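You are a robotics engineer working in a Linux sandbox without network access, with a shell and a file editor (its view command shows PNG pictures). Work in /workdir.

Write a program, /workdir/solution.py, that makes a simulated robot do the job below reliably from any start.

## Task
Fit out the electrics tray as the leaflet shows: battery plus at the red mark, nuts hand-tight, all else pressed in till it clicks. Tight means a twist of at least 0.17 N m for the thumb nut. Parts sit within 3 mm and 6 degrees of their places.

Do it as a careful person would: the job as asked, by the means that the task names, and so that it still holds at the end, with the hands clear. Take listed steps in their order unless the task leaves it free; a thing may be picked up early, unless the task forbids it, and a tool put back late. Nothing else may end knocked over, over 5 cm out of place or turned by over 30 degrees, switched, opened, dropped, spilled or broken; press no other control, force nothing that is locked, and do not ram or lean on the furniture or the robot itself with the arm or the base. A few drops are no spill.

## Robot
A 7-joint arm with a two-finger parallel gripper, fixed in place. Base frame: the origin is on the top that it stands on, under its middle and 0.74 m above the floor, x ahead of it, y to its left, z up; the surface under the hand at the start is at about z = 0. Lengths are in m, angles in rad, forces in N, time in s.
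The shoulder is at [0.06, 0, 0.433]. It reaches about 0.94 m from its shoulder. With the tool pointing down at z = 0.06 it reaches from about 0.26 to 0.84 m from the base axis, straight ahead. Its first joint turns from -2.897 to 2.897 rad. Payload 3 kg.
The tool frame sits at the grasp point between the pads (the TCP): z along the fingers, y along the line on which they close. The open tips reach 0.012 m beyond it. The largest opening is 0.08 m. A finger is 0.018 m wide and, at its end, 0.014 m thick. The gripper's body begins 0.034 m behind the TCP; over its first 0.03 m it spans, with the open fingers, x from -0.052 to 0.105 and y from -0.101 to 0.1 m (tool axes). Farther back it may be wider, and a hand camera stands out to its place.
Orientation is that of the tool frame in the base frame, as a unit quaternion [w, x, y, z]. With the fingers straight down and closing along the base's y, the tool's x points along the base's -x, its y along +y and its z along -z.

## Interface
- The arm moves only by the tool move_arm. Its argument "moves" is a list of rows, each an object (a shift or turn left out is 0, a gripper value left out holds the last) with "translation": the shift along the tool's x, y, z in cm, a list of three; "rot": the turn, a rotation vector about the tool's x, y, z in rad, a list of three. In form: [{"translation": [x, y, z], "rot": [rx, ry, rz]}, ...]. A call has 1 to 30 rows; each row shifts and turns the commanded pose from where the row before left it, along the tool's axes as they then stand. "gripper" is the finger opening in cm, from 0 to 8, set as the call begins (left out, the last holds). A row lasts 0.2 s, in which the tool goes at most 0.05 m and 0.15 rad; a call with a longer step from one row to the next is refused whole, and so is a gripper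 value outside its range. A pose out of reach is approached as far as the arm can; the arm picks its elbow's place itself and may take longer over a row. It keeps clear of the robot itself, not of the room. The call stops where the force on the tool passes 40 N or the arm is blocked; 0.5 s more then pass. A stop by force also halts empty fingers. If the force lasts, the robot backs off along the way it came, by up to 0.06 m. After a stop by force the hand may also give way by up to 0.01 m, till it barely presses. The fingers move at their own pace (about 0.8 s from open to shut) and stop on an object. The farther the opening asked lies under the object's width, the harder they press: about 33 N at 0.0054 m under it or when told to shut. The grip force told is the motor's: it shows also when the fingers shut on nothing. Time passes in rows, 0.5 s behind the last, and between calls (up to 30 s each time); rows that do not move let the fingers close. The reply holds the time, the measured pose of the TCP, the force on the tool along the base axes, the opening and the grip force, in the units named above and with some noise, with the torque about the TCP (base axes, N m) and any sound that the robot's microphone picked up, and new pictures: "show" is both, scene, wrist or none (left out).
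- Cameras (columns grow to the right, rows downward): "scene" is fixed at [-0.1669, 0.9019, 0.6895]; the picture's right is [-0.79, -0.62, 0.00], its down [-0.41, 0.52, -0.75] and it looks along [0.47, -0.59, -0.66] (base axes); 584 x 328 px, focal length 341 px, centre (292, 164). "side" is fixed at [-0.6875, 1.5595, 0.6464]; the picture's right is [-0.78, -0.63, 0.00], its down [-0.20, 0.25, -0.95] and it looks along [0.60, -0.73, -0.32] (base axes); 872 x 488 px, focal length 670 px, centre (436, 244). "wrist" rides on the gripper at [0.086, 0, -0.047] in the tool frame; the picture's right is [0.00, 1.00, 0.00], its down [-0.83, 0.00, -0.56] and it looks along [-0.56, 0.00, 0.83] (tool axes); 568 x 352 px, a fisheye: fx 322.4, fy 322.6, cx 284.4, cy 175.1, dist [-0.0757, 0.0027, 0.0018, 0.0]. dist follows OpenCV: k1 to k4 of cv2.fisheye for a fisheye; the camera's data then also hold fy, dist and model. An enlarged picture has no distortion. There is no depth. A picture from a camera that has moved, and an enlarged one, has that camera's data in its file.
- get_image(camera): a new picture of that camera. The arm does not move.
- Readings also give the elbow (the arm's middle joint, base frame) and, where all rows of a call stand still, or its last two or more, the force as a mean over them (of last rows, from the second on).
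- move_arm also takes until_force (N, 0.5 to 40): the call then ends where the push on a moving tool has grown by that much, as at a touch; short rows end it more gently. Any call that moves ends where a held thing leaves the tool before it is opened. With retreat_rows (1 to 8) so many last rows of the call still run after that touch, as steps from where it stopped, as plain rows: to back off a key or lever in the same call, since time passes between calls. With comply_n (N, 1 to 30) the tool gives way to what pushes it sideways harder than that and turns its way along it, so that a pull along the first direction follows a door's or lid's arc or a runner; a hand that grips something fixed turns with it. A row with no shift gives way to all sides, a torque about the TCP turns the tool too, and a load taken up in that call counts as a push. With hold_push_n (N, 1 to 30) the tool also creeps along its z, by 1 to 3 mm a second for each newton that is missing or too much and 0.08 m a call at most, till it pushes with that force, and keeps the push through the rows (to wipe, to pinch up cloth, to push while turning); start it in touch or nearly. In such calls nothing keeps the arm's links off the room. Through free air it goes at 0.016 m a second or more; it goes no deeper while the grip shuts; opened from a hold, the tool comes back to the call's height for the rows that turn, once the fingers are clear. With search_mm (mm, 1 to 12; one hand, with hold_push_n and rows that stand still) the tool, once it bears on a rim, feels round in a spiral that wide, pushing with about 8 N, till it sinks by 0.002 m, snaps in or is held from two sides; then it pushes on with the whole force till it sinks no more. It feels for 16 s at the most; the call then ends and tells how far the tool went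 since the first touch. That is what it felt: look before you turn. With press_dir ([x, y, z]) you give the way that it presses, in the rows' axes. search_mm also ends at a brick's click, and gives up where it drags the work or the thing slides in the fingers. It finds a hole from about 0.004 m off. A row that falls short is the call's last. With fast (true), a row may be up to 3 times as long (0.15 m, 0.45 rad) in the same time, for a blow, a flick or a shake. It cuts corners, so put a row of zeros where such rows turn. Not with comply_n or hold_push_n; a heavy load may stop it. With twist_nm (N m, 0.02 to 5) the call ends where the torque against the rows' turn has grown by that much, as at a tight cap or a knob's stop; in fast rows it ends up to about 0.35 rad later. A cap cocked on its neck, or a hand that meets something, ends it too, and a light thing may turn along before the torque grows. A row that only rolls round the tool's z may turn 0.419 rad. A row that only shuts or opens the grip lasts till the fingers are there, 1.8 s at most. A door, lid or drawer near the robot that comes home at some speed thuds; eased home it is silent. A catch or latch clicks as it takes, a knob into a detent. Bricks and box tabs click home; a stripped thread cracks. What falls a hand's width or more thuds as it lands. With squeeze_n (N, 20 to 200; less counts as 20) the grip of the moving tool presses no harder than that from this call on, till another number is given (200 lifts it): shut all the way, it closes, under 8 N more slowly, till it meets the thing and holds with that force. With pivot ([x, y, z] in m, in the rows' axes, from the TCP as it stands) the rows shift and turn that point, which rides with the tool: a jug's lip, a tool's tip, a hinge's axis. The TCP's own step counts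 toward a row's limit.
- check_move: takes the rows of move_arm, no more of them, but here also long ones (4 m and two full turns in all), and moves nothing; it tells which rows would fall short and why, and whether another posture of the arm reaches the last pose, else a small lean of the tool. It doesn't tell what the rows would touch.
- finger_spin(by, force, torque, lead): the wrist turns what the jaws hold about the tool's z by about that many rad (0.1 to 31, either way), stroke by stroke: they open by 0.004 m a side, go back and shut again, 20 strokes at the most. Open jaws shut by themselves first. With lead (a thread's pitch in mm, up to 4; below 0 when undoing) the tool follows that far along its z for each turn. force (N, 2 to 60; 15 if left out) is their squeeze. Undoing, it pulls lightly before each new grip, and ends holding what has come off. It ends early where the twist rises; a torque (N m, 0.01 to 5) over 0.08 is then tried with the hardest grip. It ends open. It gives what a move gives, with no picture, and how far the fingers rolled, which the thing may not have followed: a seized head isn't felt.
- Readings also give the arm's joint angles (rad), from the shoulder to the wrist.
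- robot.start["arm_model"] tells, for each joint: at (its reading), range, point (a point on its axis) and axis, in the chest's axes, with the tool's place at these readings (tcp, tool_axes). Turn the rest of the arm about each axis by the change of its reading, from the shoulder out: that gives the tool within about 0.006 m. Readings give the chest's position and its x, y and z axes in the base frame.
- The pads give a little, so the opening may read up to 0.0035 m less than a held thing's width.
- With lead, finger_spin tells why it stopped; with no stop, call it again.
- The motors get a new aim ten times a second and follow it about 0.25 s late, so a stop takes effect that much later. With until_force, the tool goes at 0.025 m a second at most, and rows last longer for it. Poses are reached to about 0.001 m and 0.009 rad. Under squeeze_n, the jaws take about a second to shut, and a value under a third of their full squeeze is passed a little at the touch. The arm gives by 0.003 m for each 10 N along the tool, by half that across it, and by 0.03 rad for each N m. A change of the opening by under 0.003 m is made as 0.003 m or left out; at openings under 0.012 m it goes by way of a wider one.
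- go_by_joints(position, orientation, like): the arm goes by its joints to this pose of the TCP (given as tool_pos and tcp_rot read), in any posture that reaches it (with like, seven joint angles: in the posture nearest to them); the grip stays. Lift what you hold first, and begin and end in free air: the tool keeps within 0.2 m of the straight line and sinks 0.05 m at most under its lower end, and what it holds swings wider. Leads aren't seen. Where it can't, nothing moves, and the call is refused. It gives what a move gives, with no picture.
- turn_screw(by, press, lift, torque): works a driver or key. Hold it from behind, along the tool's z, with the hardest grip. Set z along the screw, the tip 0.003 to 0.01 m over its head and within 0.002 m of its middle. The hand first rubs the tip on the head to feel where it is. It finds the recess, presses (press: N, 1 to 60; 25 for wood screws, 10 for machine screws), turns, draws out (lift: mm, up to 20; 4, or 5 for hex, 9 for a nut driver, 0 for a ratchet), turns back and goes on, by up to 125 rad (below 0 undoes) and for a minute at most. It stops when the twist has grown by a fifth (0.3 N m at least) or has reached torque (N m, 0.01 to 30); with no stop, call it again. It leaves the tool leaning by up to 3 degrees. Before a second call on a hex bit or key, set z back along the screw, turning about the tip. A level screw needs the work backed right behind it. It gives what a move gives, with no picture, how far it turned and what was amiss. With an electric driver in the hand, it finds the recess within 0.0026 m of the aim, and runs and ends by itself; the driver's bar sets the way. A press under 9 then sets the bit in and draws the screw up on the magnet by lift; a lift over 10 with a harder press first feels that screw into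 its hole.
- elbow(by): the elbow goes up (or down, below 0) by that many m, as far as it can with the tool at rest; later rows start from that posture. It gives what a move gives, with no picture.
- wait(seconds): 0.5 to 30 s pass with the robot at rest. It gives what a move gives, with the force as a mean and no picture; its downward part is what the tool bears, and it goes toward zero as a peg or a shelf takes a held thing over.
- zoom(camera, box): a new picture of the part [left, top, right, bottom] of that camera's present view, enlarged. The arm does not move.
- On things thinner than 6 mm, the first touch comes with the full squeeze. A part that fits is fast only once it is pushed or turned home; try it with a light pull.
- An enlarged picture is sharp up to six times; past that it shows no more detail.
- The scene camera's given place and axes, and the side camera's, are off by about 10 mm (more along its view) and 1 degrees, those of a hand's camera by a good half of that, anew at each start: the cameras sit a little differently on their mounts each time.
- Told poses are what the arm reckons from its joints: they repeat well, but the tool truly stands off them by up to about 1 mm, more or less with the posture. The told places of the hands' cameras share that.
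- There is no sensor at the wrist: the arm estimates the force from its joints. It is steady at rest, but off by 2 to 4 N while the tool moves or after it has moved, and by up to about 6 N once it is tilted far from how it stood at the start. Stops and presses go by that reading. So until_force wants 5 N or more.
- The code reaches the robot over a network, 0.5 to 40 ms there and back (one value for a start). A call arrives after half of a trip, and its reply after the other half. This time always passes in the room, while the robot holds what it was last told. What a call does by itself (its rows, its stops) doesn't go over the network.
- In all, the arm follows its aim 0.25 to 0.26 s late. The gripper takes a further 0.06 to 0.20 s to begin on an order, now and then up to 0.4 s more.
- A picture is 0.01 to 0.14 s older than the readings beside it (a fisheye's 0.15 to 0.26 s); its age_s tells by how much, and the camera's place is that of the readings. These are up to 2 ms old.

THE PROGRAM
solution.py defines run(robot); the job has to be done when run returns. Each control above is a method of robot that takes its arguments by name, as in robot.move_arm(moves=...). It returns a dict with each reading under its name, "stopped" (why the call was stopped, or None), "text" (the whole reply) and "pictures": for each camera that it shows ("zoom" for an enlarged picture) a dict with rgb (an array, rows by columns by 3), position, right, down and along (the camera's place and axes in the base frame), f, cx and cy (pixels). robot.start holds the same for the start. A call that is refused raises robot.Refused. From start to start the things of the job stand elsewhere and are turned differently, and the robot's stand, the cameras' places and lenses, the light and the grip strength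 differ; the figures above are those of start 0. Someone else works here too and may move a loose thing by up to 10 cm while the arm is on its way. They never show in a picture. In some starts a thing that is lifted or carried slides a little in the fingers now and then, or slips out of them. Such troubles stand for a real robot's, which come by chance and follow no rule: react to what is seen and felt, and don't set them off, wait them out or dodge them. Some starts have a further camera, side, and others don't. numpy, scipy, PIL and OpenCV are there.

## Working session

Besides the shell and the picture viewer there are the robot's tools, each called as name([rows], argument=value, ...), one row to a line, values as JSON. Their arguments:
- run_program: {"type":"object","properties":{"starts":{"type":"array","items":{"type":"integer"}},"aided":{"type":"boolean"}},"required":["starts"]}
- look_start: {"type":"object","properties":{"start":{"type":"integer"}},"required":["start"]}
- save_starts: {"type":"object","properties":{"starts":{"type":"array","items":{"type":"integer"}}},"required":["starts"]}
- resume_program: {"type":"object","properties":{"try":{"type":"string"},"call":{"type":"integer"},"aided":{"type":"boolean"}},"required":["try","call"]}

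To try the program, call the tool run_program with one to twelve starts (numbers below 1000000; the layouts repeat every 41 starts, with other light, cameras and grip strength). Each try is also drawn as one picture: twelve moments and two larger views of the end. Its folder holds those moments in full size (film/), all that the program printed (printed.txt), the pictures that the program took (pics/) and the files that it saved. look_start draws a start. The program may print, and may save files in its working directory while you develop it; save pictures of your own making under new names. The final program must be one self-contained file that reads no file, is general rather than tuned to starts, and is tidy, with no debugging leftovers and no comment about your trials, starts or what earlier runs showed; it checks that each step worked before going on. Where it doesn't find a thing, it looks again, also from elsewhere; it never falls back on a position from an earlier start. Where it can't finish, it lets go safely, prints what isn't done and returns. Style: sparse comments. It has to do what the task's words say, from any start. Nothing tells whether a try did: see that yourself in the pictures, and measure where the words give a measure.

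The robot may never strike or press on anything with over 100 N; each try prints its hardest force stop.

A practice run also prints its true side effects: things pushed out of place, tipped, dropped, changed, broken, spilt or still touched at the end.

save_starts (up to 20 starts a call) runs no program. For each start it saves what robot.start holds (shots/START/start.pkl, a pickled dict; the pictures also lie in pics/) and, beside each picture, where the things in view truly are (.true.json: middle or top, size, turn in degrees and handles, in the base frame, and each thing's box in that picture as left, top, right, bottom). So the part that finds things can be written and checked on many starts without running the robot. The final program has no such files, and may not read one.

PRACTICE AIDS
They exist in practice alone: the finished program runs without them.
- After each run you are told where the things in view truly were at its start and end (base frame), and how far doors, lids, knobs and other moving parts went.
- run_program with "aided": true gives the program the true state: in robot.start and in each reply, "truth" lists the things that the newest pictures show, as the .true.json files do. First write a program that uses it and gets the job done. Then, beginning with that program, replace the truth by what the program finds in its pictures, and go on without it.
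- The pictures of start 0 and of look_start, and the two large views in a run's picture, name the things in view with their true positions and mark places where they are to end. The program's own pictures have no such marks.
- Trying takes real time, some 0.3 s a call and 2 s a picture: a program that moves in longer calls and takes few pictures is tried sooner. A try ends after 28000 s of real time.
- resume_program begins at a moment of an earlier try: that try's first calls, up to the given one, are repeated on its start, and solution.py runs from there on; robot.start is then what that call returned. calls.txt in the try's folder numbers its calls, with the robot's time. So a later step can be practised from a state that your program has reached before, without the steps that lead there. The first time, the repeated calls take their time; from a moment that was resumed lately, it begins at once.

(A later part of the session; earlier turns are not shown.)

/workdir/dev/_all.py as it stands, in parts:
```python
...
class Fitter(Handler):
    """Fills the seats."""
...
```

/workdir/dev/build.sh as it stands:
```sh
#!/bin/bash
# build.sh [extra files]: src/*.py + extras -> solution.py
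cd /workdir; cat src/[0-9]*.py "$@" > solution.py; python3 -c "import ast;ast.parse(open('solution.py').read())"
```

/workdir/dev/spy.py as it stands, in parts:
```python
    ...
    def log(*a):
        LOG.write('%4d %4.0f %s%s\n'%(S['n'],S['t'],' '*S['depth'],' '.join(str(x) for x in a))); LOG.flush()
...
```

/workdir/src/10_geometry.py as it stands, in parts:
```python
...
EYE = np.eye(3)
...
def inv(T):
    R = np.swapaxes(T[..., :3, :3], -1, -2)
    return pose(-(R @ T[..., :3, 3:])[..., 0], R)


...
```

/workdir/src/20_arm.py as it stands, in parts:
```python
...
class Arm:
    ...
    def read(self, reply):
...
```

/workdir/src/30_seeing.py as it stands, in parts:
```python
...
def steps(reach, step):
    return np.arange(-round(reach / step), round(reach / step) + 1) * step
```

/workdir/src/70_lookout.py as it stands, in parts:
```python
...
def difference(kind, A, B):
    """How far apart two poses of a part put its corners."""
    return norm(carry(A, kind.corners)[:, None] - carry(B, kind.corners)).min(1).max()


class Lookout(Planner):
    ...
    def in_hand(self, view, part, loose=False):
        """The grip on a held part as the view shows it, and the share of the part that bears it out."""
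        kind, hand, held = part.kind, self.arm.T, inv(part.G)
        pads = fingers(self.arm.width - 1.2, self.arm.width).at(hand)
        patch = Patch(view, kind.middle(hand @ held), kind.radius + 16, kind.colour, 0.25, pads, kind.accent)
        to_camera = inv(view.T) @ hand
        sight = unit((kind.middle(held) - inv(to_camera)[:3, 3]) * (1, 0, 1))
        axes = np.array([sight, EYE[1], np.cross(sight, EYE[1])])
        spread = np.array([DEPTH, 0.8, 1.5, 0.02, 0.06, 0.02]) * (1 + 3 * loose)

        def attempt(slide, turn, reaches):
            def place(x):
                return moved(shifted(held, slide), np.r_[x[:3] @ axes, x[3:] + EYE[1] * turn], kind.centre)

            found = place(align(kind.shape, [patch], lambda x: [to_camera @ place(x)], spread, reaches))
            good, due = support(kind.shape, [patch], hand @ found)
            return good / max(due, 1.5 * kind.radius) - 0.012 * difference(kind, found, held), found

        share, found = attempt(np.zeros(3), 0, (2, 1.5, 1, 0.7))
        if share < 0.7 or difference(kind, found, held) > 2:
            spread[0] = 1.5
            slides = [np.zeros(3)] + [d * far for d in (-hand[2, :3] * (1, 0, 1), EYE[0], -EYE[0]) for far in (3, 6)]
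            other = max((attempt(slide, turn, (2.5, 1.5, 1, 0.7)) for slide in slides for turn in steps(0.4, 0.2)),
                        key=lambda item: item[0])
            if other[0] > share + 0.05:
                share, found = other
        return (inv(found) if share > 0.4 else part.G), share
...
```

```bash
cd /workdir; sed -i '/^DEPTH=0.3$/d; s/np.array(\[DEPTH, 0.8/np.array([0.3, 0.8/' src/70_lookout.py; cat dev/t31.py; cat dev/st.py; cat dev/sim.py; cat dev/sv.py; cat dev/resume.py
```

```text
from st import *
import _all
items=[]
for run in ('034_start13','034_start15','034_start17','034_start19'):
    D=spy(run); B=inv(board_of(int(run[-2:]))); F=Fitter(Mock(0))
    for i,(d,m) in enumerate(D['views']):
        if 'G2' in m: items.append((run,i,getview(D,i),m,B))
for DEP in (0.05,0.15,0.4,1.2):
    _all.DEPTH=DEP; out=[]
    for run,i,v,m,B in items:
        F.arm.base=m['tool']@inv(v.told); F.arm.told=v.told; F.arm.width=v.opening
        p=Part(KINDS[m['held'][0]]); p.G=m['held'][1]; G,sh=F.in_hand(v,p); T=m['tool']@inv(G); T0=m['tool']@inv(p.G)
        mid=carry(T,[(0,0,9.5)])[0]; ts=[t for t in m['truth'] if 'amp fuse' in t['name']]; cs=[carry(B,[np.array(t['centre'])*1000])[0] for t in ts]; k=np.argmin(norm(np.array(cs)-mid))
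        tl=lambda T:np.degrees(angle_between(T[:3,2],UP))
        out.append(np.r_[i,sh,mid-cs[k],tl(T0),tl(T),ts[k]['tilt']])
    out=np.array(out); print(DEP,'share %.2f'%out[:,1].mean(),'pos rms',np.sqrt((out[:,2:5]**2).mean(0)),'tilt rms %.1f'%np.sqrt(((out[:,6]-out[:,7])**2).mean()))
    if DEP==0.15: print(out.round(1))
# st.py: offline Fitter in the state of a run
from sv import *
def state(run,call,D=None):
    D=D or spy(run); st=[s for s in D['states'] if s['n']<=call][-1]; start=int(run.split('start')[1])
    M=Mock(0); M.start={**M.start,**st['start']}; M.J=Joints(M.start)
    F=Fitter(M)
    for k in('mount','correction','gains','nominal'): setattr(F,k,st[k])
    F.arm.base=F.nominal; F.stand=STAND.at(F.nominal); F.fixed=GROUND+FITTINGS+ROOM+F.stand; F.arm.base=st['base']
    ms=[m for v,m in D['views'] if m['n']<=call]; m=ms[-1]
    world=m['world'] if m['n']>st['n'] else st['world']
    for p,(name,T,seated,sure) in zip(F.parts,world): p.T=T; p.sure=sure; p.last=None if T is None else p.kind.middle(T)
    for s,i in zip(sum(F.steps,[]),st['seats']):
        if i is not None: s.part=F.parts[i]; s.part.seat=s
    if st['held']: F.held=F.parts[st['held'][0]]; F.held.G=st['held'][1]; F.held.T=None; F.load=F.held.kind.boxes.at(inv(F.held.G))
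    M.q=np.array(st['q'] if 'q' in st and st['n']>=m['n'] else m['q']); F.arm.read(M.reply()); F.arm.aim=F.arm.told
    F.D=D
    return F
# planner-only simulation on detected poses
from det import *
def deg(P): return '%+d'%round(np.degrees(np.arccos(np.clip(-P[2,2],-1,1)))*np.sign(P[2,0]+1e-9))
def setup(st):
    S=Planner(Mock(st if os.path.exists('/workdir/shots/%d'%st) else 0)); S.set_board(board_of(st))
    for i,d in enumerate(pickle.load(open('det_%d.pkl'%st,'rb'))):
        p=Part(ORDER[i][1]); p.T=d[1]; S.parts.append(p)
    return S
def simulate(st,only=None):
    S=setup(st); out=[]; t00=time.time(); n=0
    for k,seat in enumerate(sum(leaflet(),[])):
        cands=[p for p in S.parts if p.kind is seat.kind and not p.seat and p.T is not None]
        if not cands: continue
        part=cands[0]; log=[]; t0=time.time()
        for step in range(7 if only is None or k in only else 0):
            S.slots={}
            plan=S.next_step(part,seat)
            if plan.cost==np.inf: log.append('STUCK'); break
            p=plan.part; nm='' if p is part else '[%s]'%p.kind.name[:7]; n+=1
            if plan.push is not None: p.T=shifted(p.T,plan.push-unit(plan.push)*2.5); log.append('%spush%s:%.1f'%(nm,plan.push[:2].round(),plan.cost)); continue
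            f='f' if p.kind in FUSES.values() and plan.width<9 else ''
            if plan.goal is seat: log.append('%s%s>%s:%.1f'%(f,deg(plan.P),deg(plan.end@plan.G),plan.cost)); break
            p.moves+=1; p.G=plan.G
            if plan.goal:
                log.append('%s%s>%s^%.0f@S%d:%.1f'%(f,deg(plan.P),deg(plan.end@plan.G),plan.end[2,3]-plan.goal.T[2,3],plan.goal.T[0,3],plan.cost)); p.T=plan.goal.T; continue
            T0=p.T; p.T=None
            try: T=S.free_spot(p,plan.end,plan.width,p.kind.middle(T0),seat if p is part else None)
            except Trouble: log.append('NOSPOT'); break
            p.T=T; log.append('%s%s%s%s>%s@%d,%d%s:%.1f'%(nm,f,'' if plan.flush else '~',deg(plan.P),deg(T@plan.G),*p.kind.middle(T)[:2],'U' if T[2,2]>.9 else 'L',plan.cost))
        part.T=seat.T; part.seat=seat
        if log: out.append('%s %s%s'%(seat.kind.name[:6].strip(),' '.join(log),' (%.0fs)'%(time.time()-t0) if time.time()-t0>8 else ''))
    print(st,'%.0fs'%(time.time()-t00),n,' | '.join(out),flush=True)
if __name__=='__main__':
    only=None if sys.argv[1]=='all' else list(map(int,sys.argv[1].split(',')))
    for st in sys.argv[2:]: simulate(int(st),only)
# sv.py run ids... : contact sheet of spy views with overlays
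from dims import *
KINDS={k.name:k for k in STOCK}
def spy(run):
    D=pickle.load(open(glob.glob('/workdir/runs/%s/spy.pkl'%run)[0],'rb')); return D
def getview(D,i):
    d,m=D['views'][i]; v=unpack(d); v.blockers=Boxes(*d['blockers']); v.meta=m; return v
if __name__=='__main__':
    D=spy(sys.argv[1]); ims=[]; size=int(os.environ.get('SZ',480)); ov=int(os.environ.get('OV',1))
    for a in sys.argv[2:]:
        i,*rest=a.split(':'); v=getview(D,int(i)); m=v.meta; shapes=[]
        if m.get('find'): shapes.append((KINDS[m['find'][0]].shape,m['find'][1]))
        if 'G2' in m: shapes.append((KINDS[m['held'][0]].shape,m['tool']@inv(m['G2'])))
        if ov>1: shapes.append((BENCH,np.eye(4)))
        if not ov: shapes=[]
        if rest:
            r=list(map(float,rest[0].split(',')))
            c=np.array(r[:3]) if len(r)>1 else carry(shapes[0][1],[(0,0,9)])[0] if shapes else m['tool'][:3,3]
            img=crop(v,c,r[-1],size,shapes)
        else:
            k=size/max(v.rgb.shape[:2]); img=cv2.resize(v.rgb,None,fx=k,fy=k,interpolation=cv2.INTER_AREA)
            for s,T in shapes: draw(img,v,s,T,k=k)
            img=np.pad(img,((0,size-img.shape[0]),(0,size-img.shape[1]),(0,0)))
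        cv2.putText(img,a,(5,18),0,0.6,(255,255,0),2); ims.append(img)
    n=int(os.environ.get('COLS',3)); ims+= [ims[0]*0]*(-len(ims)%n)
    save('a',np.vstack([np.hstack(ims[i:i+n]) for i in range(0,len(ims),n)]))
# resume.py run call [experiment.py] : builds solution.py that goes on from that call
import sys,pickle,base64,os,glob,zlib,numpy as np
run,call=sys.argv[1],int(sys.argv[2])
D=pickle.load(open('/workdir/runs/%s/spy.pkl'%run,'rb'))
st=dict([s for s in D['states'] if s['n']<=call+int(os.environ.get('SLACK',0))][-1]); st['call']=call
print('state of call',st['n'],'next',[s['n'] for s in D['states'] if s['n']>call][:2])
if st['n']<call:
    ms=[m for v,m in D['views'] if st['n']<m['n']<=call+int(os.environ.get('SLACK',0))]
    if ms:
        m=ms[-1]; st['world']=m['world']; st['held']=None
        if m.get('held'): st['held']=([i for i,w in enumerate(m['world']) if w[1] is None and w[0]==m['held'][0]][0],m.get('G2',m['held'][1]))
st['lens']=dict(st['lens']); st['lens']['rgb']=np.zeros_like(st['lens']['rgb'])
open('/tmp/state.py','w').write('\nimport pickle,base64,zlib\nSTATE=pickle.loads(zlib.decompress(base64.b64decode(%r)))\n'%base64.b64encode(zlib.compress(pickle.dumps(st))))
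os.system('/workdir/dev/build.sh /tmp/state.py %s dev/spy.py'%' '.join(os.path.abspath(a) for a in sys.argv[3:]))
```

```bash
cd /workdir; python3 - <<'E'
import re
p='src/70_lookout.py'; s=open(p).read()
old=s[s.index("        share, found = attempt(np.zeros(3), 0, (2, 1.5, 1, 0.7))"):]
new='''        turns = steps(0.12, 0.12) if kind.radius < 18 else [0]
        share, found = max((attempt(np.zeros(3), turn, (2, 1.5, 1, 0.7)) for turn in turns), key=lambda item: item[0])
        if share < 0.7 or difference(kind, found, held) > 2:
            spread[0] = 1.5
            slides = [np.zeros(3)] + [d * far for d in (-hand[2, :3] * (1, 0, 1), EYE[0], -EYE[0]) for far in (3, 6)]
            other = max((attempt(slide, turn, (2.5, 1.5, 1, 0.7)) for slide in slides for turn in steps(0.4, 0.2)),
                        key=lambda item: item[0])
            if other[0] > share + 0.05:
                share, found = other
        return (inv(found) if share > 0.4 else part.G), share
'''
s=s.replace(old,new); open(p,'w').write(s)
E
cd dev; sed -i 's/for DEP in (0.05,0.15,0.4,1.2)/for DEP in (0.15,)/' t31.py; cat off.py | head -30; export OMP_NUM_THREADS=1 OPENBLAS_NUM_THREADS=1; time python3 t31.py
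```

```text
# offline helpers: exec the src, unpack views
import pickle, glob, time, sys
import numpy as np, cv2
def load_src():
    code=''.join(open(f).read() for f in sorted(glob.glob('/workdir/src/[0-9]*.py')))
    open('/workdir/dev/_all.py','w').write(code)
load_src()
sys.path.insert(0,'/workdir/dev')
from _all import *
import _all
def unpack(d):
    v=View.__new__(View); v.__dict__.update(d)
    v.rgb=cv2.imdecode(d['rgb'],1); v.valid=cv2.imdecode(d['valid'],0); v.blockers=Boxes(); v.gains=d.get('gains',np.ones(3,np.float32)); return v
def load(path):
    D=pickle.load(open(path+'/data.pkl','rb')); D['views']=[unpack(v) for v in D['views']]; return D
def save(name,rgb): cv2.imwrite('/workdir/viz/'+name+'.png',np.ascontiguousarray(np.clip(rgb,0,255).astype(np.uint8)[...,::-1]))
0.15 share 0.76 pos rms [1.44 1.02 0.69] tilt rms 3.1
[[14.   0.8 -2.3 -0.4 -1.1 90.  92.7 90. ]
 [16.   0.8 -0.7 -0.4 -0.9  6.1  1.2  6. ]
 [21.   0.8 -0.7 -0.9 -0.5  0.3  0.8  2. ]
 [26.   0.8  0.4 -1.3  0.8  0.1 12.9 14. ]
 [32.   0.8 -1.1 -1.1 -0.3  0.1  5.9  3. ]
 [38.   0.8 -2.4 -1.2  0.7 89.8 88.8 90. ]
 [40.   0.7 -1.5 -1.1  0.1  5.7  2.5  6. ]
 [48.   0.7 -1.7 -3.1 -0.3 89.9 89.7 90. ]
 [50.   0.7 -2.5 -0.7 -0.8  5.9  2.3  6. ]
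 [56.   0.8 -2.2 -1.  -1.1  0.1  8.7  8. ]
 [61.   0.7 -0.3 -1.1 -0.3 90.2 92.8 92. ]
 [63.   0.7 -2.3 -1.5  0.3  5.8  3.3 10. ]
 [74.   0.8 -1.9 -1.1  0.1  0.2  8.2  8. ]
 [78.   0.8 -1.4 -0.6 -0.4  0.2  1.5  8. ]
 [15.   0.8  0.3 -0.1 -0.2 90.  89.8 87. ]
 [17.   0.9  0.2 -0.8 -0.9  6.1  0.9  6. ]
 [25.   0.8  0.4 -0.2  0.5  0.2  0.2  5. ]
 [33.   0.8  0.  -0.2 -0.2 89.8 92.  91. ]
 [13.   0.7 -1.1 -0.5  0.8  0.2  0.8  2. ]
 [24.   0.8  0.5 -0.3  0.4 90.1 90.3 90. ]
 [26.   0.7 -0.9  0.2  0.4 90.  89.9 90. ]
 [28.   0.8 -0.8  0.3 -0.5 11.6 11.6 11. ]
 [40.   0.8  0.1 -0.2  0.7 90.  90.2 91. ]
 [42.   0.8  0.8  0.3 -0.2  6.   5.7  6. ]
 [51.   0.8 -4.3 -0.   0.8  0.2  0.2  9. ]
 [64.   0.6 -0.3  0.8  1.1 89.9 90.1 90. ]
 [60.   0.7 -0.5  1.4 -0.5  0.1  0.1  0. ]
 [66.   0.8 -0.5  1.2 -1.   0.1  6.5  6. ]
 [71.   0.7  0.5  0.7 -0.7  0.1  6.7  6. ]
 [74.   0.6 -0.   1.6 -1.3 90.  90.1 90. ]
 [75.   0.7 -0.8  1.  -0.8 90.  89.1 89. ]]
real	0m3.480s
user	0m3.420s
sys	0m0.056s
```

```bash
cd /workdir; python3 - <<'E'
p='src/70_lookout.py'; s=open(p).read()
s=s.replace('''        turns = steps(0.12, 0.12) if kind.radius < 18 else [0]
        share, found = max((attempt(np.zeros(3), turn, (2, 1.5, 1, 0.7)) for turn in turns), key=lambda item: item[0])
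''','''        share, found = attempt(np.zeros(3), 0, (2, 1.5, 1, 0.7))
''')
open(p,'w').write(s)
E
cat > dev/seg.py <<'E'

LIMIT=1100
SEGS=[0,1,2]
def HOOK(S,log):
    _l=leaflet
    init=Fitter.__init__
    def init2(self,r):
        init(self,r)
        k=SEGS[int(r.start['pictures']['wrist']['rgb'].sum())%len(SEGS)]
        log('SEGMENT',k); print('SEGMENT',k)
        st=self.steps
        self.steps=[st[:2],st[2:4],st[4:],st,st[2:]][k]
    Fitter.__init__=init2
E
dev/build.sh dev/seg.py dev/spy.py
cd dev; export OMP_NUM_THREADS=1 OPENBLAS_NUM_THREADS=1; (nohup python3 sim.py all $(seq 0 2 40) > /tmp/sim_a.txt 2>&1 &) ; (nohup python3 sim.py all $(seq 1 2 39) > /tmp/sim_b.txt 2>&1 &)
```

```text
(no output)
```

run_program(starts=[13,15,17,19,21,23,26,27,28], aided=true)

```text
start 13: the program did not end by itself; ended at 57 s after 58 calls; force stops 0; side effects: none; picture: runs/037_start13/film.png
truly, at the start (base frame, m): scooter battery middle [0.735, 0.177, 0.056], turned -135.0 degrees; hold-down bar middle [0.686, 0.226, 0.022], turned -135.0 degrees; five amp fuse middle [0.297, -0.125, 0.012], turned 172.0 degrees; ten amp fuse middle [0.336, -0.053, 0.018], turned -135.0 degrees; fifteen amp fuse middle [0.22, -0.196, 0.01], turned -135.0 degrees; ten amp fuse middle [0.248, -0.141, 0.018], turned 46.0 degrees; twenty amp fuse middle [0.248, -0.213, 0.012], turned -109.0 degrees; thirty amp fuse middle [0.384, -0.285, 0.003], turned 68.0 degrees; thumb nut middle [0.68, 0.325, 0.017], turned -55.0 degrees; thumb nut middle [0.576, 0.231, 0.017], turned 2.0 degrees; terminal cap middle [0.619, 0.334, 0.017], turned -78.0 degrees; terminal cap middle [0.782, 0.249, 0.017], turned -8.0 degrees; square relay middle [0.554, -0.031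, 0.021], turned -62.0 degrees; square relay middle [0.325, -0.149, 0.028], turned -135.0 degrees; ignition unit middle [0.407, -0.159, 0.036], turned -135.0 degrees; finned regulator middle [0.279, -0.31, 0.021], turned -49.0 degrees
truly, at the end (base frame, m): scooter battery middle [0.735, 0.177, 0.056], turned -135.0 degrees; hold-down bar middle [0.686, 0.226, 0.022], turned -135.0 degrees; five amp fuse middle [0.297, -0.125, 0.012], turned 172.0 degrees; ten amp fuse middle [0.336, -0.053, 0.018], turned -135.0 degrees; fifteen amp fuse middle [0.22, -0.196, 0.01], turned -135.0 degrees; ten amp fuse middle [0.248, -0.141, 0.018], turned 46.0 degrees; twenty amp fuse middle [0.248, -0.213, 0.012], turned -109.0 degrees; thirty amp fuse middle [0.384, -0.285, 0.003], turned 68.0 degrees; thumb nut middle [0.68, 0.325, 0.017], turned -55.0 degrees; thumb nut middle [0.576, 0.231, 0.017], turned 2.0 degrees; terminal cap middle [0.619, 0.334, 0.017], turned -78.0 degrees; terminal cap middle [0.782, 0.249, 0.017], turned -8.0 degrees; square relay middle [0.554, -0.031, 0.021], turned -62.0 degrees; square relay middle [0.325, -0.149, 0.028], turned -135.0 degrees; ignition unit middle [0.407, -0.159, 0.036], turned -135.0 degrees; finned regulator middle [0.279, -0.31, 0.021], turned -49.0 degrees
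SEGMENT 1

start 15: the program ran to its end; ended at 295 s after 202 calls; force stops 1, the hardest at 40 N; side effects: none; picture: runs/037_start15/film.png
truly, at the start (base frame, m): scooter battery middle [0.735, 0.177, 0.056], turned -135.0 degrees; hold-down bar middle [0.754, 0.299, 0.016], turned 46.0 degrees; five amp fuse middle [0.405, -0.28, 0.003], turned 152.0 degrees; ten amp fuse middle [0.308, 0.065, 0.007], turned 135.0 degrees; fifteen amp fuse middle [0.226, -0.163, 0.018], turned -135.0 degrees; ten amp fuse middle [0.294, -0.268, 0.011], turned -135.0 degrees; twenty amp fuse middle [0.314, -0.075, 0.018], turned -135.0 degrees; thirty amp fuse middle [0.221, -0.198, 0.009], turned -135.0 degrees; thumb nut middle [0.648, 0.303, 0.017], turned 16.0 degrees; thumb nut middle [0.619, 0.237, 0.017], turned -135.0 degrees; terminal cap middle [0.66, 0.381, 0.017], turned 105.0 degrees; terminal cap middle [0.566, 0.281, 0.017], turned -123.0 degrees; square relay middle [0.371, -0.103, 0.028], turned -135.0 degrees; square relay middle [0.293, -0.121, 0.028], turned 135.0 degrees; ignition unit middle [0.505, -0.088, 0.036], turned 41.0 degrees; finned regulator middle [0.362, -0.205, 0.028], turned 173.0 degrees
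truly, at the end (base frame, m): scooter battery middle [0.735, 0.177, 0.056], turned -135.0 degrees; hold-down bar middle [0.754, 0.299, 0.016], turned 46.0 degrees; five amp fuse middle [0.405, -0.28, 0.003], turned 152.0 degrees; ten amp fuse middle [0.308, 0.066, 0.007], turned 135.0 degrees; fifteen amp fuse middle [0.226, -0.163, 0.018], turned -135.0 degrees; ten amp fuse middle [0.294, -0.268, 0.011], turned -135.0 degrees; twenty amp fuse middle [0.314, -0.075, 0.018], turned -135.0 degrees; thirty amp fuse middle [0.221, -0.199, 0.008], turned -135.0 degrees; thumb nut middle [0.649, 0.303, 0.017], turned 16.0 degrees; thumb nut middle [0.619, 0.237, 0.017], turned -135.0 degrees; terminal cap middle [0.66, 0.381, 0.017], turned 105.0 degrees; terminal cap middle [0.566, 0.281, 0.017], turned -123.0 degrees; square relay middle [0.544, 0.135, 0.044], turned 45.0 degrees; square relay middle [0.497, 0.089, 0.044], turned -134.0 degrees; ignition unit middle [0.444, -0.041, 0.052], turned 45.0 degrees; finned regulator middle [0.375, 0.028, 0.044], turned 45.0 degrees
SEGMENT 1
The tray is fitted out.
robot 295 s, real 641 s, cpu 73 s, calls 202

start 17: the program ran to its end; ended at 223 s after 156 calls; force stops 0; side effects: el fuse is still touched; picture: runs/037_start17/film.png
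truly, at the start (base frame, m): scooter battery middle [0.645, -0.345, 0.056], turned 180.0 degrees; hold-down bar middle [0.645, -0.275, 0.022], turned 180.0 degrees; five amp fuse middle [0.098, -0.434, 0.003], turned 175.0 degrees; ten amp fuse middle [0.025, -0.238, 0.012], turned 174.0 degrees; fifteen amp fuse middle [0.01, -0.333, 0.003], turned -43.0 degrees; ten amp fuse middle [0.139, -0.347, 0.012], turned 158.0 degrees; twenty amp fuse middle [0.169, -0.225, 0.018], turned 180.0 degrees; thirty amp fuse middle [0.076, -0.225, 0.018], turned 180.0 degrees; thumb nut middle [0.733, -0.179, 0.017], turned 7.0 degrees; thumb nut middle [0.621, -0.187, 0.017], turned 88.0 degrees; terminal cap middle [0.794, -0.181, 0.008], turned 12.0 degrees; terminal cap middle [0.563, -0.143, 0.017], turned -94.0 degrees; square relay middle [0.191, -0.417, 0.012], turned -107.0 degrees; square relay middle [0.125, -0.285, 0.028], turned 180.0 degrees; ignition unit middle [0.393, -0.433, 0.012], turned -131.0 degrees; finned regulator middle [0.08, -0.35, 0.028], turned 180.0 degrees
truly, at the end (base frame, m): scooter battery middle [0.645, -0.345, 0.056], turned 180.0 degrees; hold-down bar middle [0.645, -0.275, 0.022], turned 180.0 degrees; five amp fuse middle [0.098, -0.434, 0.003], turned 175.0 degrees; ten amp fuse middle [0.025, -0.238, 0.012], turned 174.0 degrees; fifteen amp fuse middle [0.01, -0.333, 0.003], turned -43.0 degrees; ten amp fuse middle [0.418, -0.098, 0.036], turned 176.0 degrees; twenty amp fuse middle [0.408, -0.187, 0.034], turned 180.0 degrees; thirty amp fuse middle [0.388, -0.187, 0.034], turned -1.0 degrees; thumb nut middle [0.733, -0.179, 0.017], turned 7.0 degrees; thumb nut middle [0.621, -0.187, 0.017], turned 88.0 degrees; terminal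 cap middle [0.794, -0.181, 0.008], turned 12.0 degrees; terminal cap middle [0.563, -0.143, 0.017], turned -94.0 degrees; square relay middle [0.191, -0.417, 0.012], turned -107.0 degrees; square relay middle [0.125, -0.285, 0.028], turned 180.0 degrees; ignition unit middle [0.393, -0.433, 0.012], turned -131.0 degrees; finned regulator middle [0.08, -0.35, 0.028], turned 180.0 degrees
SEGMENT 0
38, in fill
    self.advance(seat)
    ~~~~~~~~~~~~^^^^^^
  File "solution.py", line 2623, in advance
    return _adv(self,seat)
  File "solution.py", line 2430, in advance
    self.deliver(seat if plan.part is part else None, plan if plan.flush else None)
    ~~~~~~~~~~~~^^^^^^^^^^^^^^^^^^^^^^^^^^^^^^^^^^^^^^^^^^^^^^^^^^^^^^^^^^^^^^^^^^^
  File "solution.py", line 2330, in deliver
    if (self.insert if plan.goal is seat else self.stand)(plan.end.copy(), plan.goal):
       ~~~~~~~~~~~~~~~~~~~~~~~~~~~~~~~~~~~~~~~~~~~~~~~~~~^^^^^^^^^^^^^^^^^^^^^^^^^^^^
TypeError: 'Boxes' object is not callable

robot 223 s, real 420 s, cpu 46 s, calls 156

start 19: the program ran to its end; ended at 163 s after 105 calls; force stops 0; side effects: el fuse is still touched; picture: runs/037_start19/film.png
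truly, at the start (base frame, m): scooter battery middle [0.665, 0.106, 0.056], turned -135.0 degrees; hold-down bar middle [0.615, 0.155, 0.022], turned -135.0 degrees; five amp fuse middle [0.22, 0.015, 0.003], turned 121.0 degrees; ten amp fuse middle [0.265, -0.124, 0.018], turned -135.0 degrees; fifteen amp fuse middle [0.156, -0.233, 0.018], turned -135.0 degrees; ten amp fuse middle [0.347, -0.338, 0.003], turned 104.0 degrees; twenty amp fuse middle [0.243, -0.146, 0.018], turned -135.0 degrees; thirty amp fuse middle [0.228, -0.241, 0.012], turned 54.0 degrees; thumb nut middle [0.608, 0.226, 0.017], turned -135.0 degrees; thumb nut middle [0.535, 0.129, 0.017], turned 149.0 degrees; terminal cap middle [0.614, 0.354, 0.008], turned -23.0 degrees; terminal cap middle [0.704, 0.184, 0.017], turned 15.0 degrees; square relay middle [0.3, -0.173, 0.028], turned -135.0 degrees; square relay middle [0.276, -0.381, 0.012], turned -60.0 degrees; ignition unit middle [0.336, -0.23, 0.036], turned -135.0 degrees; finned regulator middle [0.269, -0.297, 0.028], turned -135.0 degrees
truly, at the end (base frame, m): scooter battery middle [0.665, 0.106, 0.056], turned -135.0 degrees; hold-down bar middle [0.615, 0.155, 0.022], turned -135.0 degrees; five amp fuse middle [0.22, 0.015, 0.003], turned 121.0 degrees; ten amp fuse middle [0.265, -0.124, 0.018], turned -135.0 degrees; fifteen amp fuse middle [0.156, -0.233, 0.018], turned -135.0 degrees; ten amp fuse middle [0.347, -0.338, 0.003], turned 104.0 degrees; twenty amp fuse middle [0.243, -0.146, 0.018], turned -135.0 degrees; thirty amp fuse middle [0.199, -0.425, 0.036], turned 172.0 degrees; thumb nut middle [0.608, 0.226, 0.017], turned -135.0 degrees; thumb nut middle [0.535, 0.129, 0.017], turned 149.0 degrees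; terminal cap middle [0.614, 0.354, 0.008], turned -23.0 degrees; terminal cap middle [0.704, 0.184, 0.017], turned 15.0 degrees; square relay middle [0.3, -0.173, 0.028], turned -135.0 degrees; square relay middle [0.276, -0.381, 0.012], turned -60.0 degrees; ignition unit middle [0.336, -0.23, 0.036], turned -135.0 degrees; finned regulator middle [0.269, -0.297, 0.028], turned -135.0 degrees
SEGMENT 0
38, in fill
    self.advance(seat)
    ~~~~~~~~~~~~^^^^^^
  File "solution.py", line 2623, in advance
    return _adv(self,seat)
  File "solution.py", line 2430, in advance
    self.deliver(seat if plan.part is part else None, plan if plan.flush else None)
    ~~~~~~~~~~~~^^^^^^^^^^^^^^^^^^^^^^^^^^^^^^^^^^^^^^^^^^^^^^^^^^^^^^^^^^^^^^^^^^^
  File "solution.py", line 2330, in deliver
    if (self.insert if plan.goal is seat else self.stand)(plan.end.copy(), plan.goal):
       ~~~~~~~~~~~~~~~~~~~~~~~~~~~~~~~~~~~~~~~~~~~~~~~~~~^^^^^^^^^^^^^^^^^^^^^^^^^^^^
TypeError: 'Boxes' object is not callable

robot 163 s, real 386 s, cpu 62 s, calls 105

start 21: the program ran to its end; ended at 1012 s after 313 calls; force stops 1, the hardest at 40 N; side effects: none; picture: runs/037_start21/film.png
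truly, at the start (base frame, m): scooter battery middle [0.395, 0.445, 0.056], turned -90.0 degrees; hold-down bar middle [0.325, 0.445, 0.022], turned -90.0 degrees; five amp fuse middle [0.37, -0.093, 0.012], turned 43.0 degrees; ten amp fuse middle [0.275, 0.0, 0.018], turned -90.0 degrees; fifteen amp fuse middle [0.275, -0.155, 0.018], turned -90.0 degrees; ten amp fuse middle [0.383, -0.054, 0.012], turned 13.0 degrees; twenty amp fuse middle [0.306, -0.184, 0.01], turned -90.0 degrees; thirty amp fuse middle [0.419, -0.065, 0.012], turned 135.0 degrees; thumb nut middle [0.252, 0.471, 0.017], turned 57.0 degrees; thumb nut middle [0.27, 0.405, 0.017], turned -90.0 degrees; terminal cap middle [0.098, 0.465, 0.008], turned 9.0 degrees; terminal cap middle [0.294, 0.513, 0.017], turned -111.0 degrees; square relay middle [0.467, 0.032, 0.012], turned -96.0 degrees; square relay middle [0.292, -0.081, 0.028], turned 147.0 degrees; ignition unit middle [0.466, 0.278, 0.027], turned -77.0 degrees; finned regulator middle [0.406, -0.219, 0.021], turned -98.0 degrees
truly, at the end (base frame, m): scooter battery middle [0.342, 0.225, 0.072], turned -90.0 degrees; hold-down bar middle [0.351, 0.225, 0.116], turned -90.0 degrees; five amp fuse middle [0.369, -0.093, 0.012], turned 42.0 degrees; ten amp fuse middle [0.275, 0.0, 0.018], turned -90.0 degrees; fifteen amp fuse middle [0.275, -0.155, 0.018], turned -90.0 degrees; ten amp fuse middle [0.383, -0.054, 0.012], turned 11.0 degrees; twenty amp fuse middle [0.307, -0.188, 0.007], turned -59.0 degrees; thirty amp fuse middle [0.419, -0.066, 0.012], turned 137.0 degrees; thumb nut middle [0.351, 0.155, 0.121], turned -127.0 degrees; thumb nut middle [0.351, 0.295, 0.121], turned -137.0 degrees; terminal cap middle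 [0.098, 0.465, 0.008], turned 9.0 degrees; terminal cap middle [0.294, 0.513, 0.017], turned -111.0 degrees; square relay middle [0.467, 0.032, 0.012], turned -96.0 degrees; square relay middle [0.292, -0.082, 0.028], turned 147.0 degrees; ignition unit middle [0.466, 0.278, 0.027], turned -77.0 degrees; finned regulator middle [0.406, -0.219, 0.021], turned -98.0 degrees
SEGMENT 2
Stopped: the nuts did not come tight
Not fitted: red cap, black cap
robot 1012 s, real 1618 s, cpu 60 s, calls 313

start 23: the program did not end by itself; ended at 59 s after 60 calls; force stops 0; side effects: none; picture: runs/037_start23/film.png
truly, at the start (base frame, m): scooter battery middle [0.395, 0.645, 0.056], turned -90.0 degrees; hold-down bar middle [0.325, 0.645, 0.022], turned -90.0 degrees; five amp fuse middle [0.275, 0.107, 0.018], turned -90.0 degrees; ten amp fuse middle [0.277, 0.022, 0.012], turned -78.0 degrees; fifteen amp fuse middle [0.372, 0.018, 0.012], turned -88.0 degrees; ten amp fuse middle [0.459, 0.071, 0.003], turned -166.0 degrees; twenty amp fuse middle [0.303, 0.206, 0.012], turned 149.0 degrees; thirty amp fuse middle [0.324, 0.027, 0.012], turned -36.0 degrees; thumb nut middle [0.27, 0.69, 0.017], turned -90.0 degrees; thumb nut middle [0.288, 0.608, 0.017], turned 158.0 degrees; terminal cap middle [0.144, 0.704, 0.008], turned -51.0 degrees; terminal cap middle [0.161, 0.6, 0.008], turned 89.0 degrees; square relay middle [0.467, 0.218, 0.012], turned 18.0 degrees; square relay middle [0.373, 0.14, 0.021], turned -8.0 degrees; ignition unit middle [0.477, 0.342, 0.012], turned -1.0 degrees; finned regulator middle [0.4, 0.08, 0.028], turned -90.0 degrees
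truly, at the end (base frame, m): scooter battery middle [0.395, 0.645, 0.056], turned -90.0 degrees; hold-down bar middle [0.325, 0.645, 0.022], turned -90.0 degrees; five amp fuse middle [0.275, 0.107, 0.018], turned -90.0 degrees; ten amp fuse middle [0.277, 0.022, 0.012], turned -78.0 degrees; fifteen amp fuse middle [0.372, 0.018, 0.012], turned -88.0 degrees; ten amp fuse middle [0.459, 0.071, 0.003], turned -166.0 degrees; twenty amp fuse middle [0.303, 0.206, 0.012], turned 149.0 degrees; thirty amp fuse middle [0.324, 0.027, 0.012], turned -36.0 degrees; thumb nut middle [0.27, 0.69, 0.017], turned -90.0 degrees; thumb nut middle [0.288, 0.608, 0.017], turned 158.0 degrees; terminal cap middle [0.144, 0.704, 0.008], turned -51.0 degrees; terminal cap middle [0.161, 0.6, 0.008], turned 89.0 degrees; square relay middle [0.467, 0.218, 0.012], turned 18.0 degrees; square relay middle [0.373, 0.14, 0.021], turned -8.0 degrees; ignition unit middle [0.477, 0.342, 0.012], turned -1.0 degrees; finned regulator middle [0.4, 0.08, 0.028], turned -90.0 degrees
SEGMENT 1

start 26: the program ran to its end; ended at 193 s after 131 calls; force stops 0; side effects: el fuse is still touched; picture: runs/037_start26/film.png
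truly, at the start (base frame, m): scooter battery middle [0.765, 0.249, 0.056], turned -141.0 degrees; hold-down bar middle [0.701, 0.298, 0.02], turned -150.0 degrees; ten amp fuse middle [0.301, -0.018, 0.018], turned -135.0 degrees; fifteen amp fuse middle [0.358, -0.275, 0.003], turned -22.0 degrees; ten amp fuse middle [0.257, -0.062, 0.018], turned -135.0 degrees; twenty amp fuse middle [0.236, -0.107, 0.012], turned 128.0 degrees; thirty amp fuse middle [0.213, -0.105, 0.018], turned -135.0 degrees; thumb nut middle [0.666, 0.401, 0.012], turned -45.0 degrees; thumb nut middle [0.583, 0.272, 0.017], turned -135.0 degrees; terminal cap middle [0.704, 0.434, 0.008], turned -157.0 degrees; terminal cap middle [0.552, 0.327, 0.017], turned 149.0 degrees; square relay middle [0.511, -0.077, 0.012], turned -49.0 degrees; square relay middle [0.29, -0.113, 0.028], turned -135.0 degrees; ignition unit middle [0.574, -0.026, 0.012], turned -47.0 degrees; finned regulator middle [0.276, -0.226, 0.028], turned -9.0 degrees; round flasher middle [0.244, -0.159, 0.03], turned -135.0 degrees
truly, at the end (base frame, m): scooter battery middle [0.765, 0.249, 0.056], turned -141.0 degrees; hold-down bar middle [0.701, 0.298, 0.02], turned -150.0 degrees; five amp fuse middle [0.205, -0.191, 0.006], turned -135.0 degrees; ten amp fuse middle [0.301, -0.018, 0.018], turned -135.0 degrees; fifteen amp fuse middle [0.358, -0.275, 0.003], turned -22.0 degrees; ten amp fuse middle [0.257, -0.062, 0.018], turned -135.0 degrees; twenty amp fuse middle [0.39, 0.256, 0.036], turned -68.0 degrees; thirty amp fuse middle [0.407, 0.142, 0.034], turned 45.0 degrees; thumb nut middle [0.666, 0.401, 0.012], turned -45.0 degrees; thumb nut middle [0.583, 0.272, 0.017], turned -135.0 degrees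; terminal cap middle [0.704, 0.434, 0.008], turned -157.0 degrees; terminal cap middle [0.552, 0.327, 0.017], turned 149.0 degrees; square relay middle [0.511, -0.077, 0.012], turned -49.0 degrees; square relay middle [0.29, -0.113, 0.028], turned -135.0 degrees; ignition unit middle [0.574, -0.026, 0.012], turned -47.0 degrees; finned regulator middle [0.276, -0.226, 0.028], turned -9.0 degrees
SEGMENT 0
38, in fill
    self.advance(seat)
    ~~~~~~~~~~~~^^^^^^
  File "solution.py", line 2623, in advance
    return _adv(self,seat)
  File "solution.py", line 2430, in advance
    self.deliver(seat if plan.part is part else None, plan if plan.flush else None)
    ~~~~~~~~~~~~^^^^^^^^^^^^^^^^^^^^^^^^^^^^^^^^^^^^^^^^^^^^^^^^^^^^^^^^^^^^^^^^^^^
  File "solution.py", line 2330, in deliver
    if (self.insert if plan.goal is seat else self.stand)(plan.end.copy(), plan.goal):
       ~~~~~~~~~~~~~~~~~~~~~~~~~~~~~~~~~~~~~~~~~~~~~~~~~~^^^^^^^^^^^^^^^^^^^^^^^^^^^^
TypeError: 'Boxes' object is not callable

robot 192 s, real 383 s, cpu 47 s, calls 131

start 27: the program ran to its end; ended at 169 s after 123 calls; force stops 0; side effects: el fuse is still touched; picture: runs/037_start27/film.png
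truly, at the start (base frame, m): scooter battery middle [0.67, -0.357, 0.056], turned 116.0 degrees; hold-down bar middle [0.559, -0.262, 0.015], turned 94.0 degrees; five amp fuse middle [0.107, -0.275, 0.018], turned -180.0 degrees; ten amp fuse middle [0.2, -0.275, 0.018], turned -180.0 degrees; fifteen amp fuse middle [0.085, -0.32, 0.012], turned 25.0 degrees; ten amp fuse middle [0.138, -0.275, 0.018], turned -180.0 degrees; twenty amp fuse middle [0.041, -0.42, 0.012], turned 57.0 degrees; thirty amp fuse middle [0.076, -0.275, 0.018], turned -180.0 degrees; thumb nut middle [0.691, -0.234, 0.017], turned 1.0 degrees; thumb nut middle [0.607, -0.257, 0.017], turned 17.0 degrees; terminal cap middle [0.736, -0.143, 0.008], turned -48.0 degrees; terminal cap middle [0.749, -0.381, 0.008], turned 117.0 degrees; square relay middle [0.372, -0.475, 0.012], turned 79.0 degrees; square relay middle [0.125, -0.335, 0.028], turned -180.0 degrees; ignition unit middle [0.3, -0.472, 0.012], turned 90.0 degrees; finned regulator middle [0.119, -0.407, 0.028], turned 151.0 degrees
truly, at the end (base frame, m): scooter battery middle [0.67, -0.357, 0.056], turned 116.0 degrees; hold-down bar middle [0.559, -0.262, 0.015], turned 94.0 degrees; five amp fuse middle [0.107, -0.275, 0.018], turned -180.0 degrees; ten amp fuse middle [0.2, -0.275, 0.018], turned -180.0 degrees; fifteen amp fuse middle [0.085, -0.32, 0.012], turned 25.0 degrees; ten amp fuse middle [0.138, -0.275, 0.018], turned -180.0 degrees; twenty amp fuse middle [0.437, -0.089, 0.037], turned 137.0 degrees; thirty amp fuse middle [0.388, -0.237, 0.034], turned 0.0 degrees; thumb nut middle [0.691, -0.234, 0.017], turned 1.0 degrees; thumb nut middle [0.607, -0.257, 0.017], turned 17.0 degrees; terminal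 cap middle [0.736, -0.143, 0.008], turned -48.0 degrees; terminal cap middle [0.749, -0.381, 0.008], turned 117.0 degrees; square relay middle [0.372, -0.475, 0.012], turned 79.0 degrees; square relay middle [0.125, -0.335, 0.028], turned -180.0 degrees; ignition unit middle [0.3, -0.472, 0.012], turned 90.0 degrees; finned regulator middle [0.119, -0.407, 0.028], turned 151.0 degrees
SEGMENT 0
38, in fill
    self.advance(seat)
    ~~~~~~~~~~~~^^^^^^
  File "solution.py", line 2623, in advance
    return _adv(self,seat)
  File "solution.py", line 2430, in advance
    self.deliver(seat if plan.part is part else None, plan if plan.flush else None)
    ~~~~~~~~~~~~^^^^^^^^^^^^^^^^^^^^^^^^^^^^^^^^^^^^^^^^^^^^^^^^^^^^^^^^^^^^^^^^^^^
  File "solution.py", line 2330, in deliver
    if (self.insert if plan.goal is seat else self.stand)(plan.end.copy(), plan.goal):
       ~~~~~~~~~~~~~~~~~~~~~~~~~~~~~~~~~~~~~~~~~~~~~~~~~~^^^^^^^^^^^^^^^^^^^^^^^^^^^^
TypeError: 'Boxes' object is not callable

robot 169 s, real 397 s, cpu 79 s, calls 123

start 28: the program did not end by itself; ended at 59 s after 56 calls; force stops 0; side effects: none; picture: runs/037_start28/film.png
truly, at the start (base frame, m): scooter battery middle [0.395, 0.545, 0.056], turned -90.0 degrees; hold-down bar middle [0.339, 0.635, 0.015], turned 4.0 degrees; five amp fuse middle [0.308, -0.019, 0.012], turned -90.0 degrees; ten amp fuse middle [0.275, 0.1, 0.018], turned -90.0 degrees; fifteen amp fuse middle [0.275, -0.055, 0.018], turned -90.0 degrees; ten amp fuse middle [0.311, -0.074, 0.012], turned -46.0 degrees; twenty amp fuse middle [0.234, 0.114, 0.012], turned -102.0 degrees; thirty amp fuse middle [0.478, 0.017, 0.003], turned 177.0 degrees; thumb nut middle [0.228, 0.596, 0.017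], turned -24.0 degrees; thumb nut middle [0.297, 0.491, 0.017], turned 47.0 degrees; terminal cap middle [0.142, 0.584, 0.008], turned 143.0 degrees; terminal cap middle [0.454, 0.532, 0.008], turned 162.0 degrees; square relay middle [0.415, 0.252, 0.021], turned 79.0 degrees; square relay middle [0.335, 0.025, 0.028], turned -90.0 degrees; ignition unit middle [0.4, 0.075, 0.036], turned -90.0 degrees; finned regulator middle [0.382, -0.124, 0.021], turned -5.0 degrees
truly, at the end (base frame, m): scooter battery middle [0.395, 0.545, 0.056], turned -90.0 degrees; hold-down bar middle [0.339, 0.635, 0.015], turned 4.0 degrees; five amp fuse middle [0.308, -0.019, 0.012], turned -90.0 degrees; ten amp fuse middle [0.275, 0.1, 0.018], turned -90.0 degrees; fifteen amp fuse middle [0.275, -0.055, 0.018], turned -90.0 degrees; ten amp fuse middle [0.311, -0.074, 0.012], turned -46.0 degrees; twenty amp fuse middle [0.234, 0.114, 0.012], turned -102.0 degrees; thirty amp fuse middle [0.478, 0.017, 0.003], turned 177.0 degrees; thumb nut middle [0.228, 0.596, 0.017], turned -24.0 degrees; thumb nut middle [0.297, 0.491, 0.017], turned 47.0 degrees; terminal cap middle [0.142, 0.584, 0.008], turned 143.0 degrees; terminal cap middle [0.454, 0.532, 0.008], turned 162.0 degrees; square relay middle [0.415, 0.252, 0.021], turned 79.0 degrees; square relay middle [0.335, 0.025, 0.028], turned -90.0 degrees; ignition unit middle [0.4, 0.075, 0.036], turned -90.0 degrees; finned regulator middle [0.382, -0.124, 0.021], turned -5.0 degrees
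SEGMENT 0
```

```bash
cd /workdir; for s in 13 23 28; do ls runs/037_start$s; tail -3 runs/037_start$s/printed.txt; tail -3 runs/037_start$s/calls.txt | cut -c1-200; tail -3 runs/037_start$s/log.txt; done; free -m; dmesg 2>/dev/null | tail -5; cat /sys/fs/cgroup/memory.events /sys/fs/cgroup/memory.max /sys/fs/cgroup/memory.peak 2>/dev/null; ps aux | head -20; wc -l /tmp/sim_?.txt
```

```text
calls.txt
film
film.png
log.txt
pics
printed.txt
solution.py
SEGMENT 1
56 57.0 s zoom
57 57.1 s zoom
58 57.1 s zoom
   0    0 SEGMENT 1
calls.txt
film
film.png
log.txt
pics
printed.txt
solution.py
SEGMENT 1
58 58.7 s zoom
59 58.7 s zoom
60 58.7 s zoom
   0    0 SEGMENT 1
calls.txt
film
film.png
log.txt
pics
printed.txt
solution.py
SEGMENT 0
54 58.7 s wait
55 58.7 s zoom
56 58.7 s zoom
   0    0 SEGMENT 0
               total        used        free      shared  buff/cache   available
Mem:            3984         357        3628          13         221        3626
Swap:              0           0           0
USER       PID %CPU %MEM    VSZ   RSS TTY      STAT START   TIME COMMAND
root         1  0.3  0.3  67176 14864 ?        S<Ll Dec24   0:56 /process_api --firecracker-init --addr 0.0.0.0:2024 --max-ws-buffer-size 32768 --block-local-connections --log-vsock-port 5002 --control-vsock-port 5001 --listen-vsock-port 2024 --tcp-readiness-only --auth-required
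root         2  0.0  0.0      0     0 ?        S    Dec24   0:00 [kthreadd]
root         3  0.0  0.0      0     0 ?        S    Dec24   0:00 [pool_workqueue_release]
root         4  0.0  0.0      0     0 ?        I<   Dec24   0:00 [kworker/R-rcu_gp]
root         5  0.0  0.0      0     0 ?        I<   Dec24   0:00 [kworker/R-sync_wq]
root         6  0.0  0.0      0     0 ?        I<   Dec24   0:00 [kworker/R-kvfree_rcu_reclaim]
root         7  0.0  0.0      0     0 ?        I<   Dec24   0:00 [kworker/R-slub_flushwq]
root         8  0.0  0.0      0     0 ?        I<   Dec24   0:00 [kworker/R-netns]
root        10  0.0  0.0      0     0 ?        I<   Dec24   0:00 [kworker/0:0H-kblockd]
root        13  0.0  0.0      0     0 ?        I<   Dec24   0:00 [kworker/R-mm_percpu_wq]
root        14  0.0  0.0      0     0 ?        S    Dec24   0:00 [ksoftirqd/0]
root        15  0.0  0.0      0     0 ?        I    Dec24   0:02 [rcu_preempt]
root        16  0.0  0.0      0     0 ?        S    Dec24   0:00 [rcu_exp_par_gp_kthread_worker/0]
root        17  0.0  0.0      0     0 ?        S    Dec24   0:00 [rcu_exp_gp_kthread_worker]
root        18  0.0  0.0      0     0 ?        S    Dec24   0:00 [migration/0]
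root        19  0.0  0.0      0     0 ?        I<   Dec24   0:00 [kworker/R-vmap_drain]
root        20  0.0  0.0      0     0 ?        I<   Dec24   0:00 [kworker/R-vmap_drain_helpers]
root        21  0.0  0.0      0     0 ?        S    Dec24   0:00 [cpuhp/0]
root        22  0.0  0.0      0     0 ?        S    Dec24   0:00 [cpuhp/1]
   21 /tmp/sim_a.txt
   20 /tmp/sim_b.txt
   41 total
```

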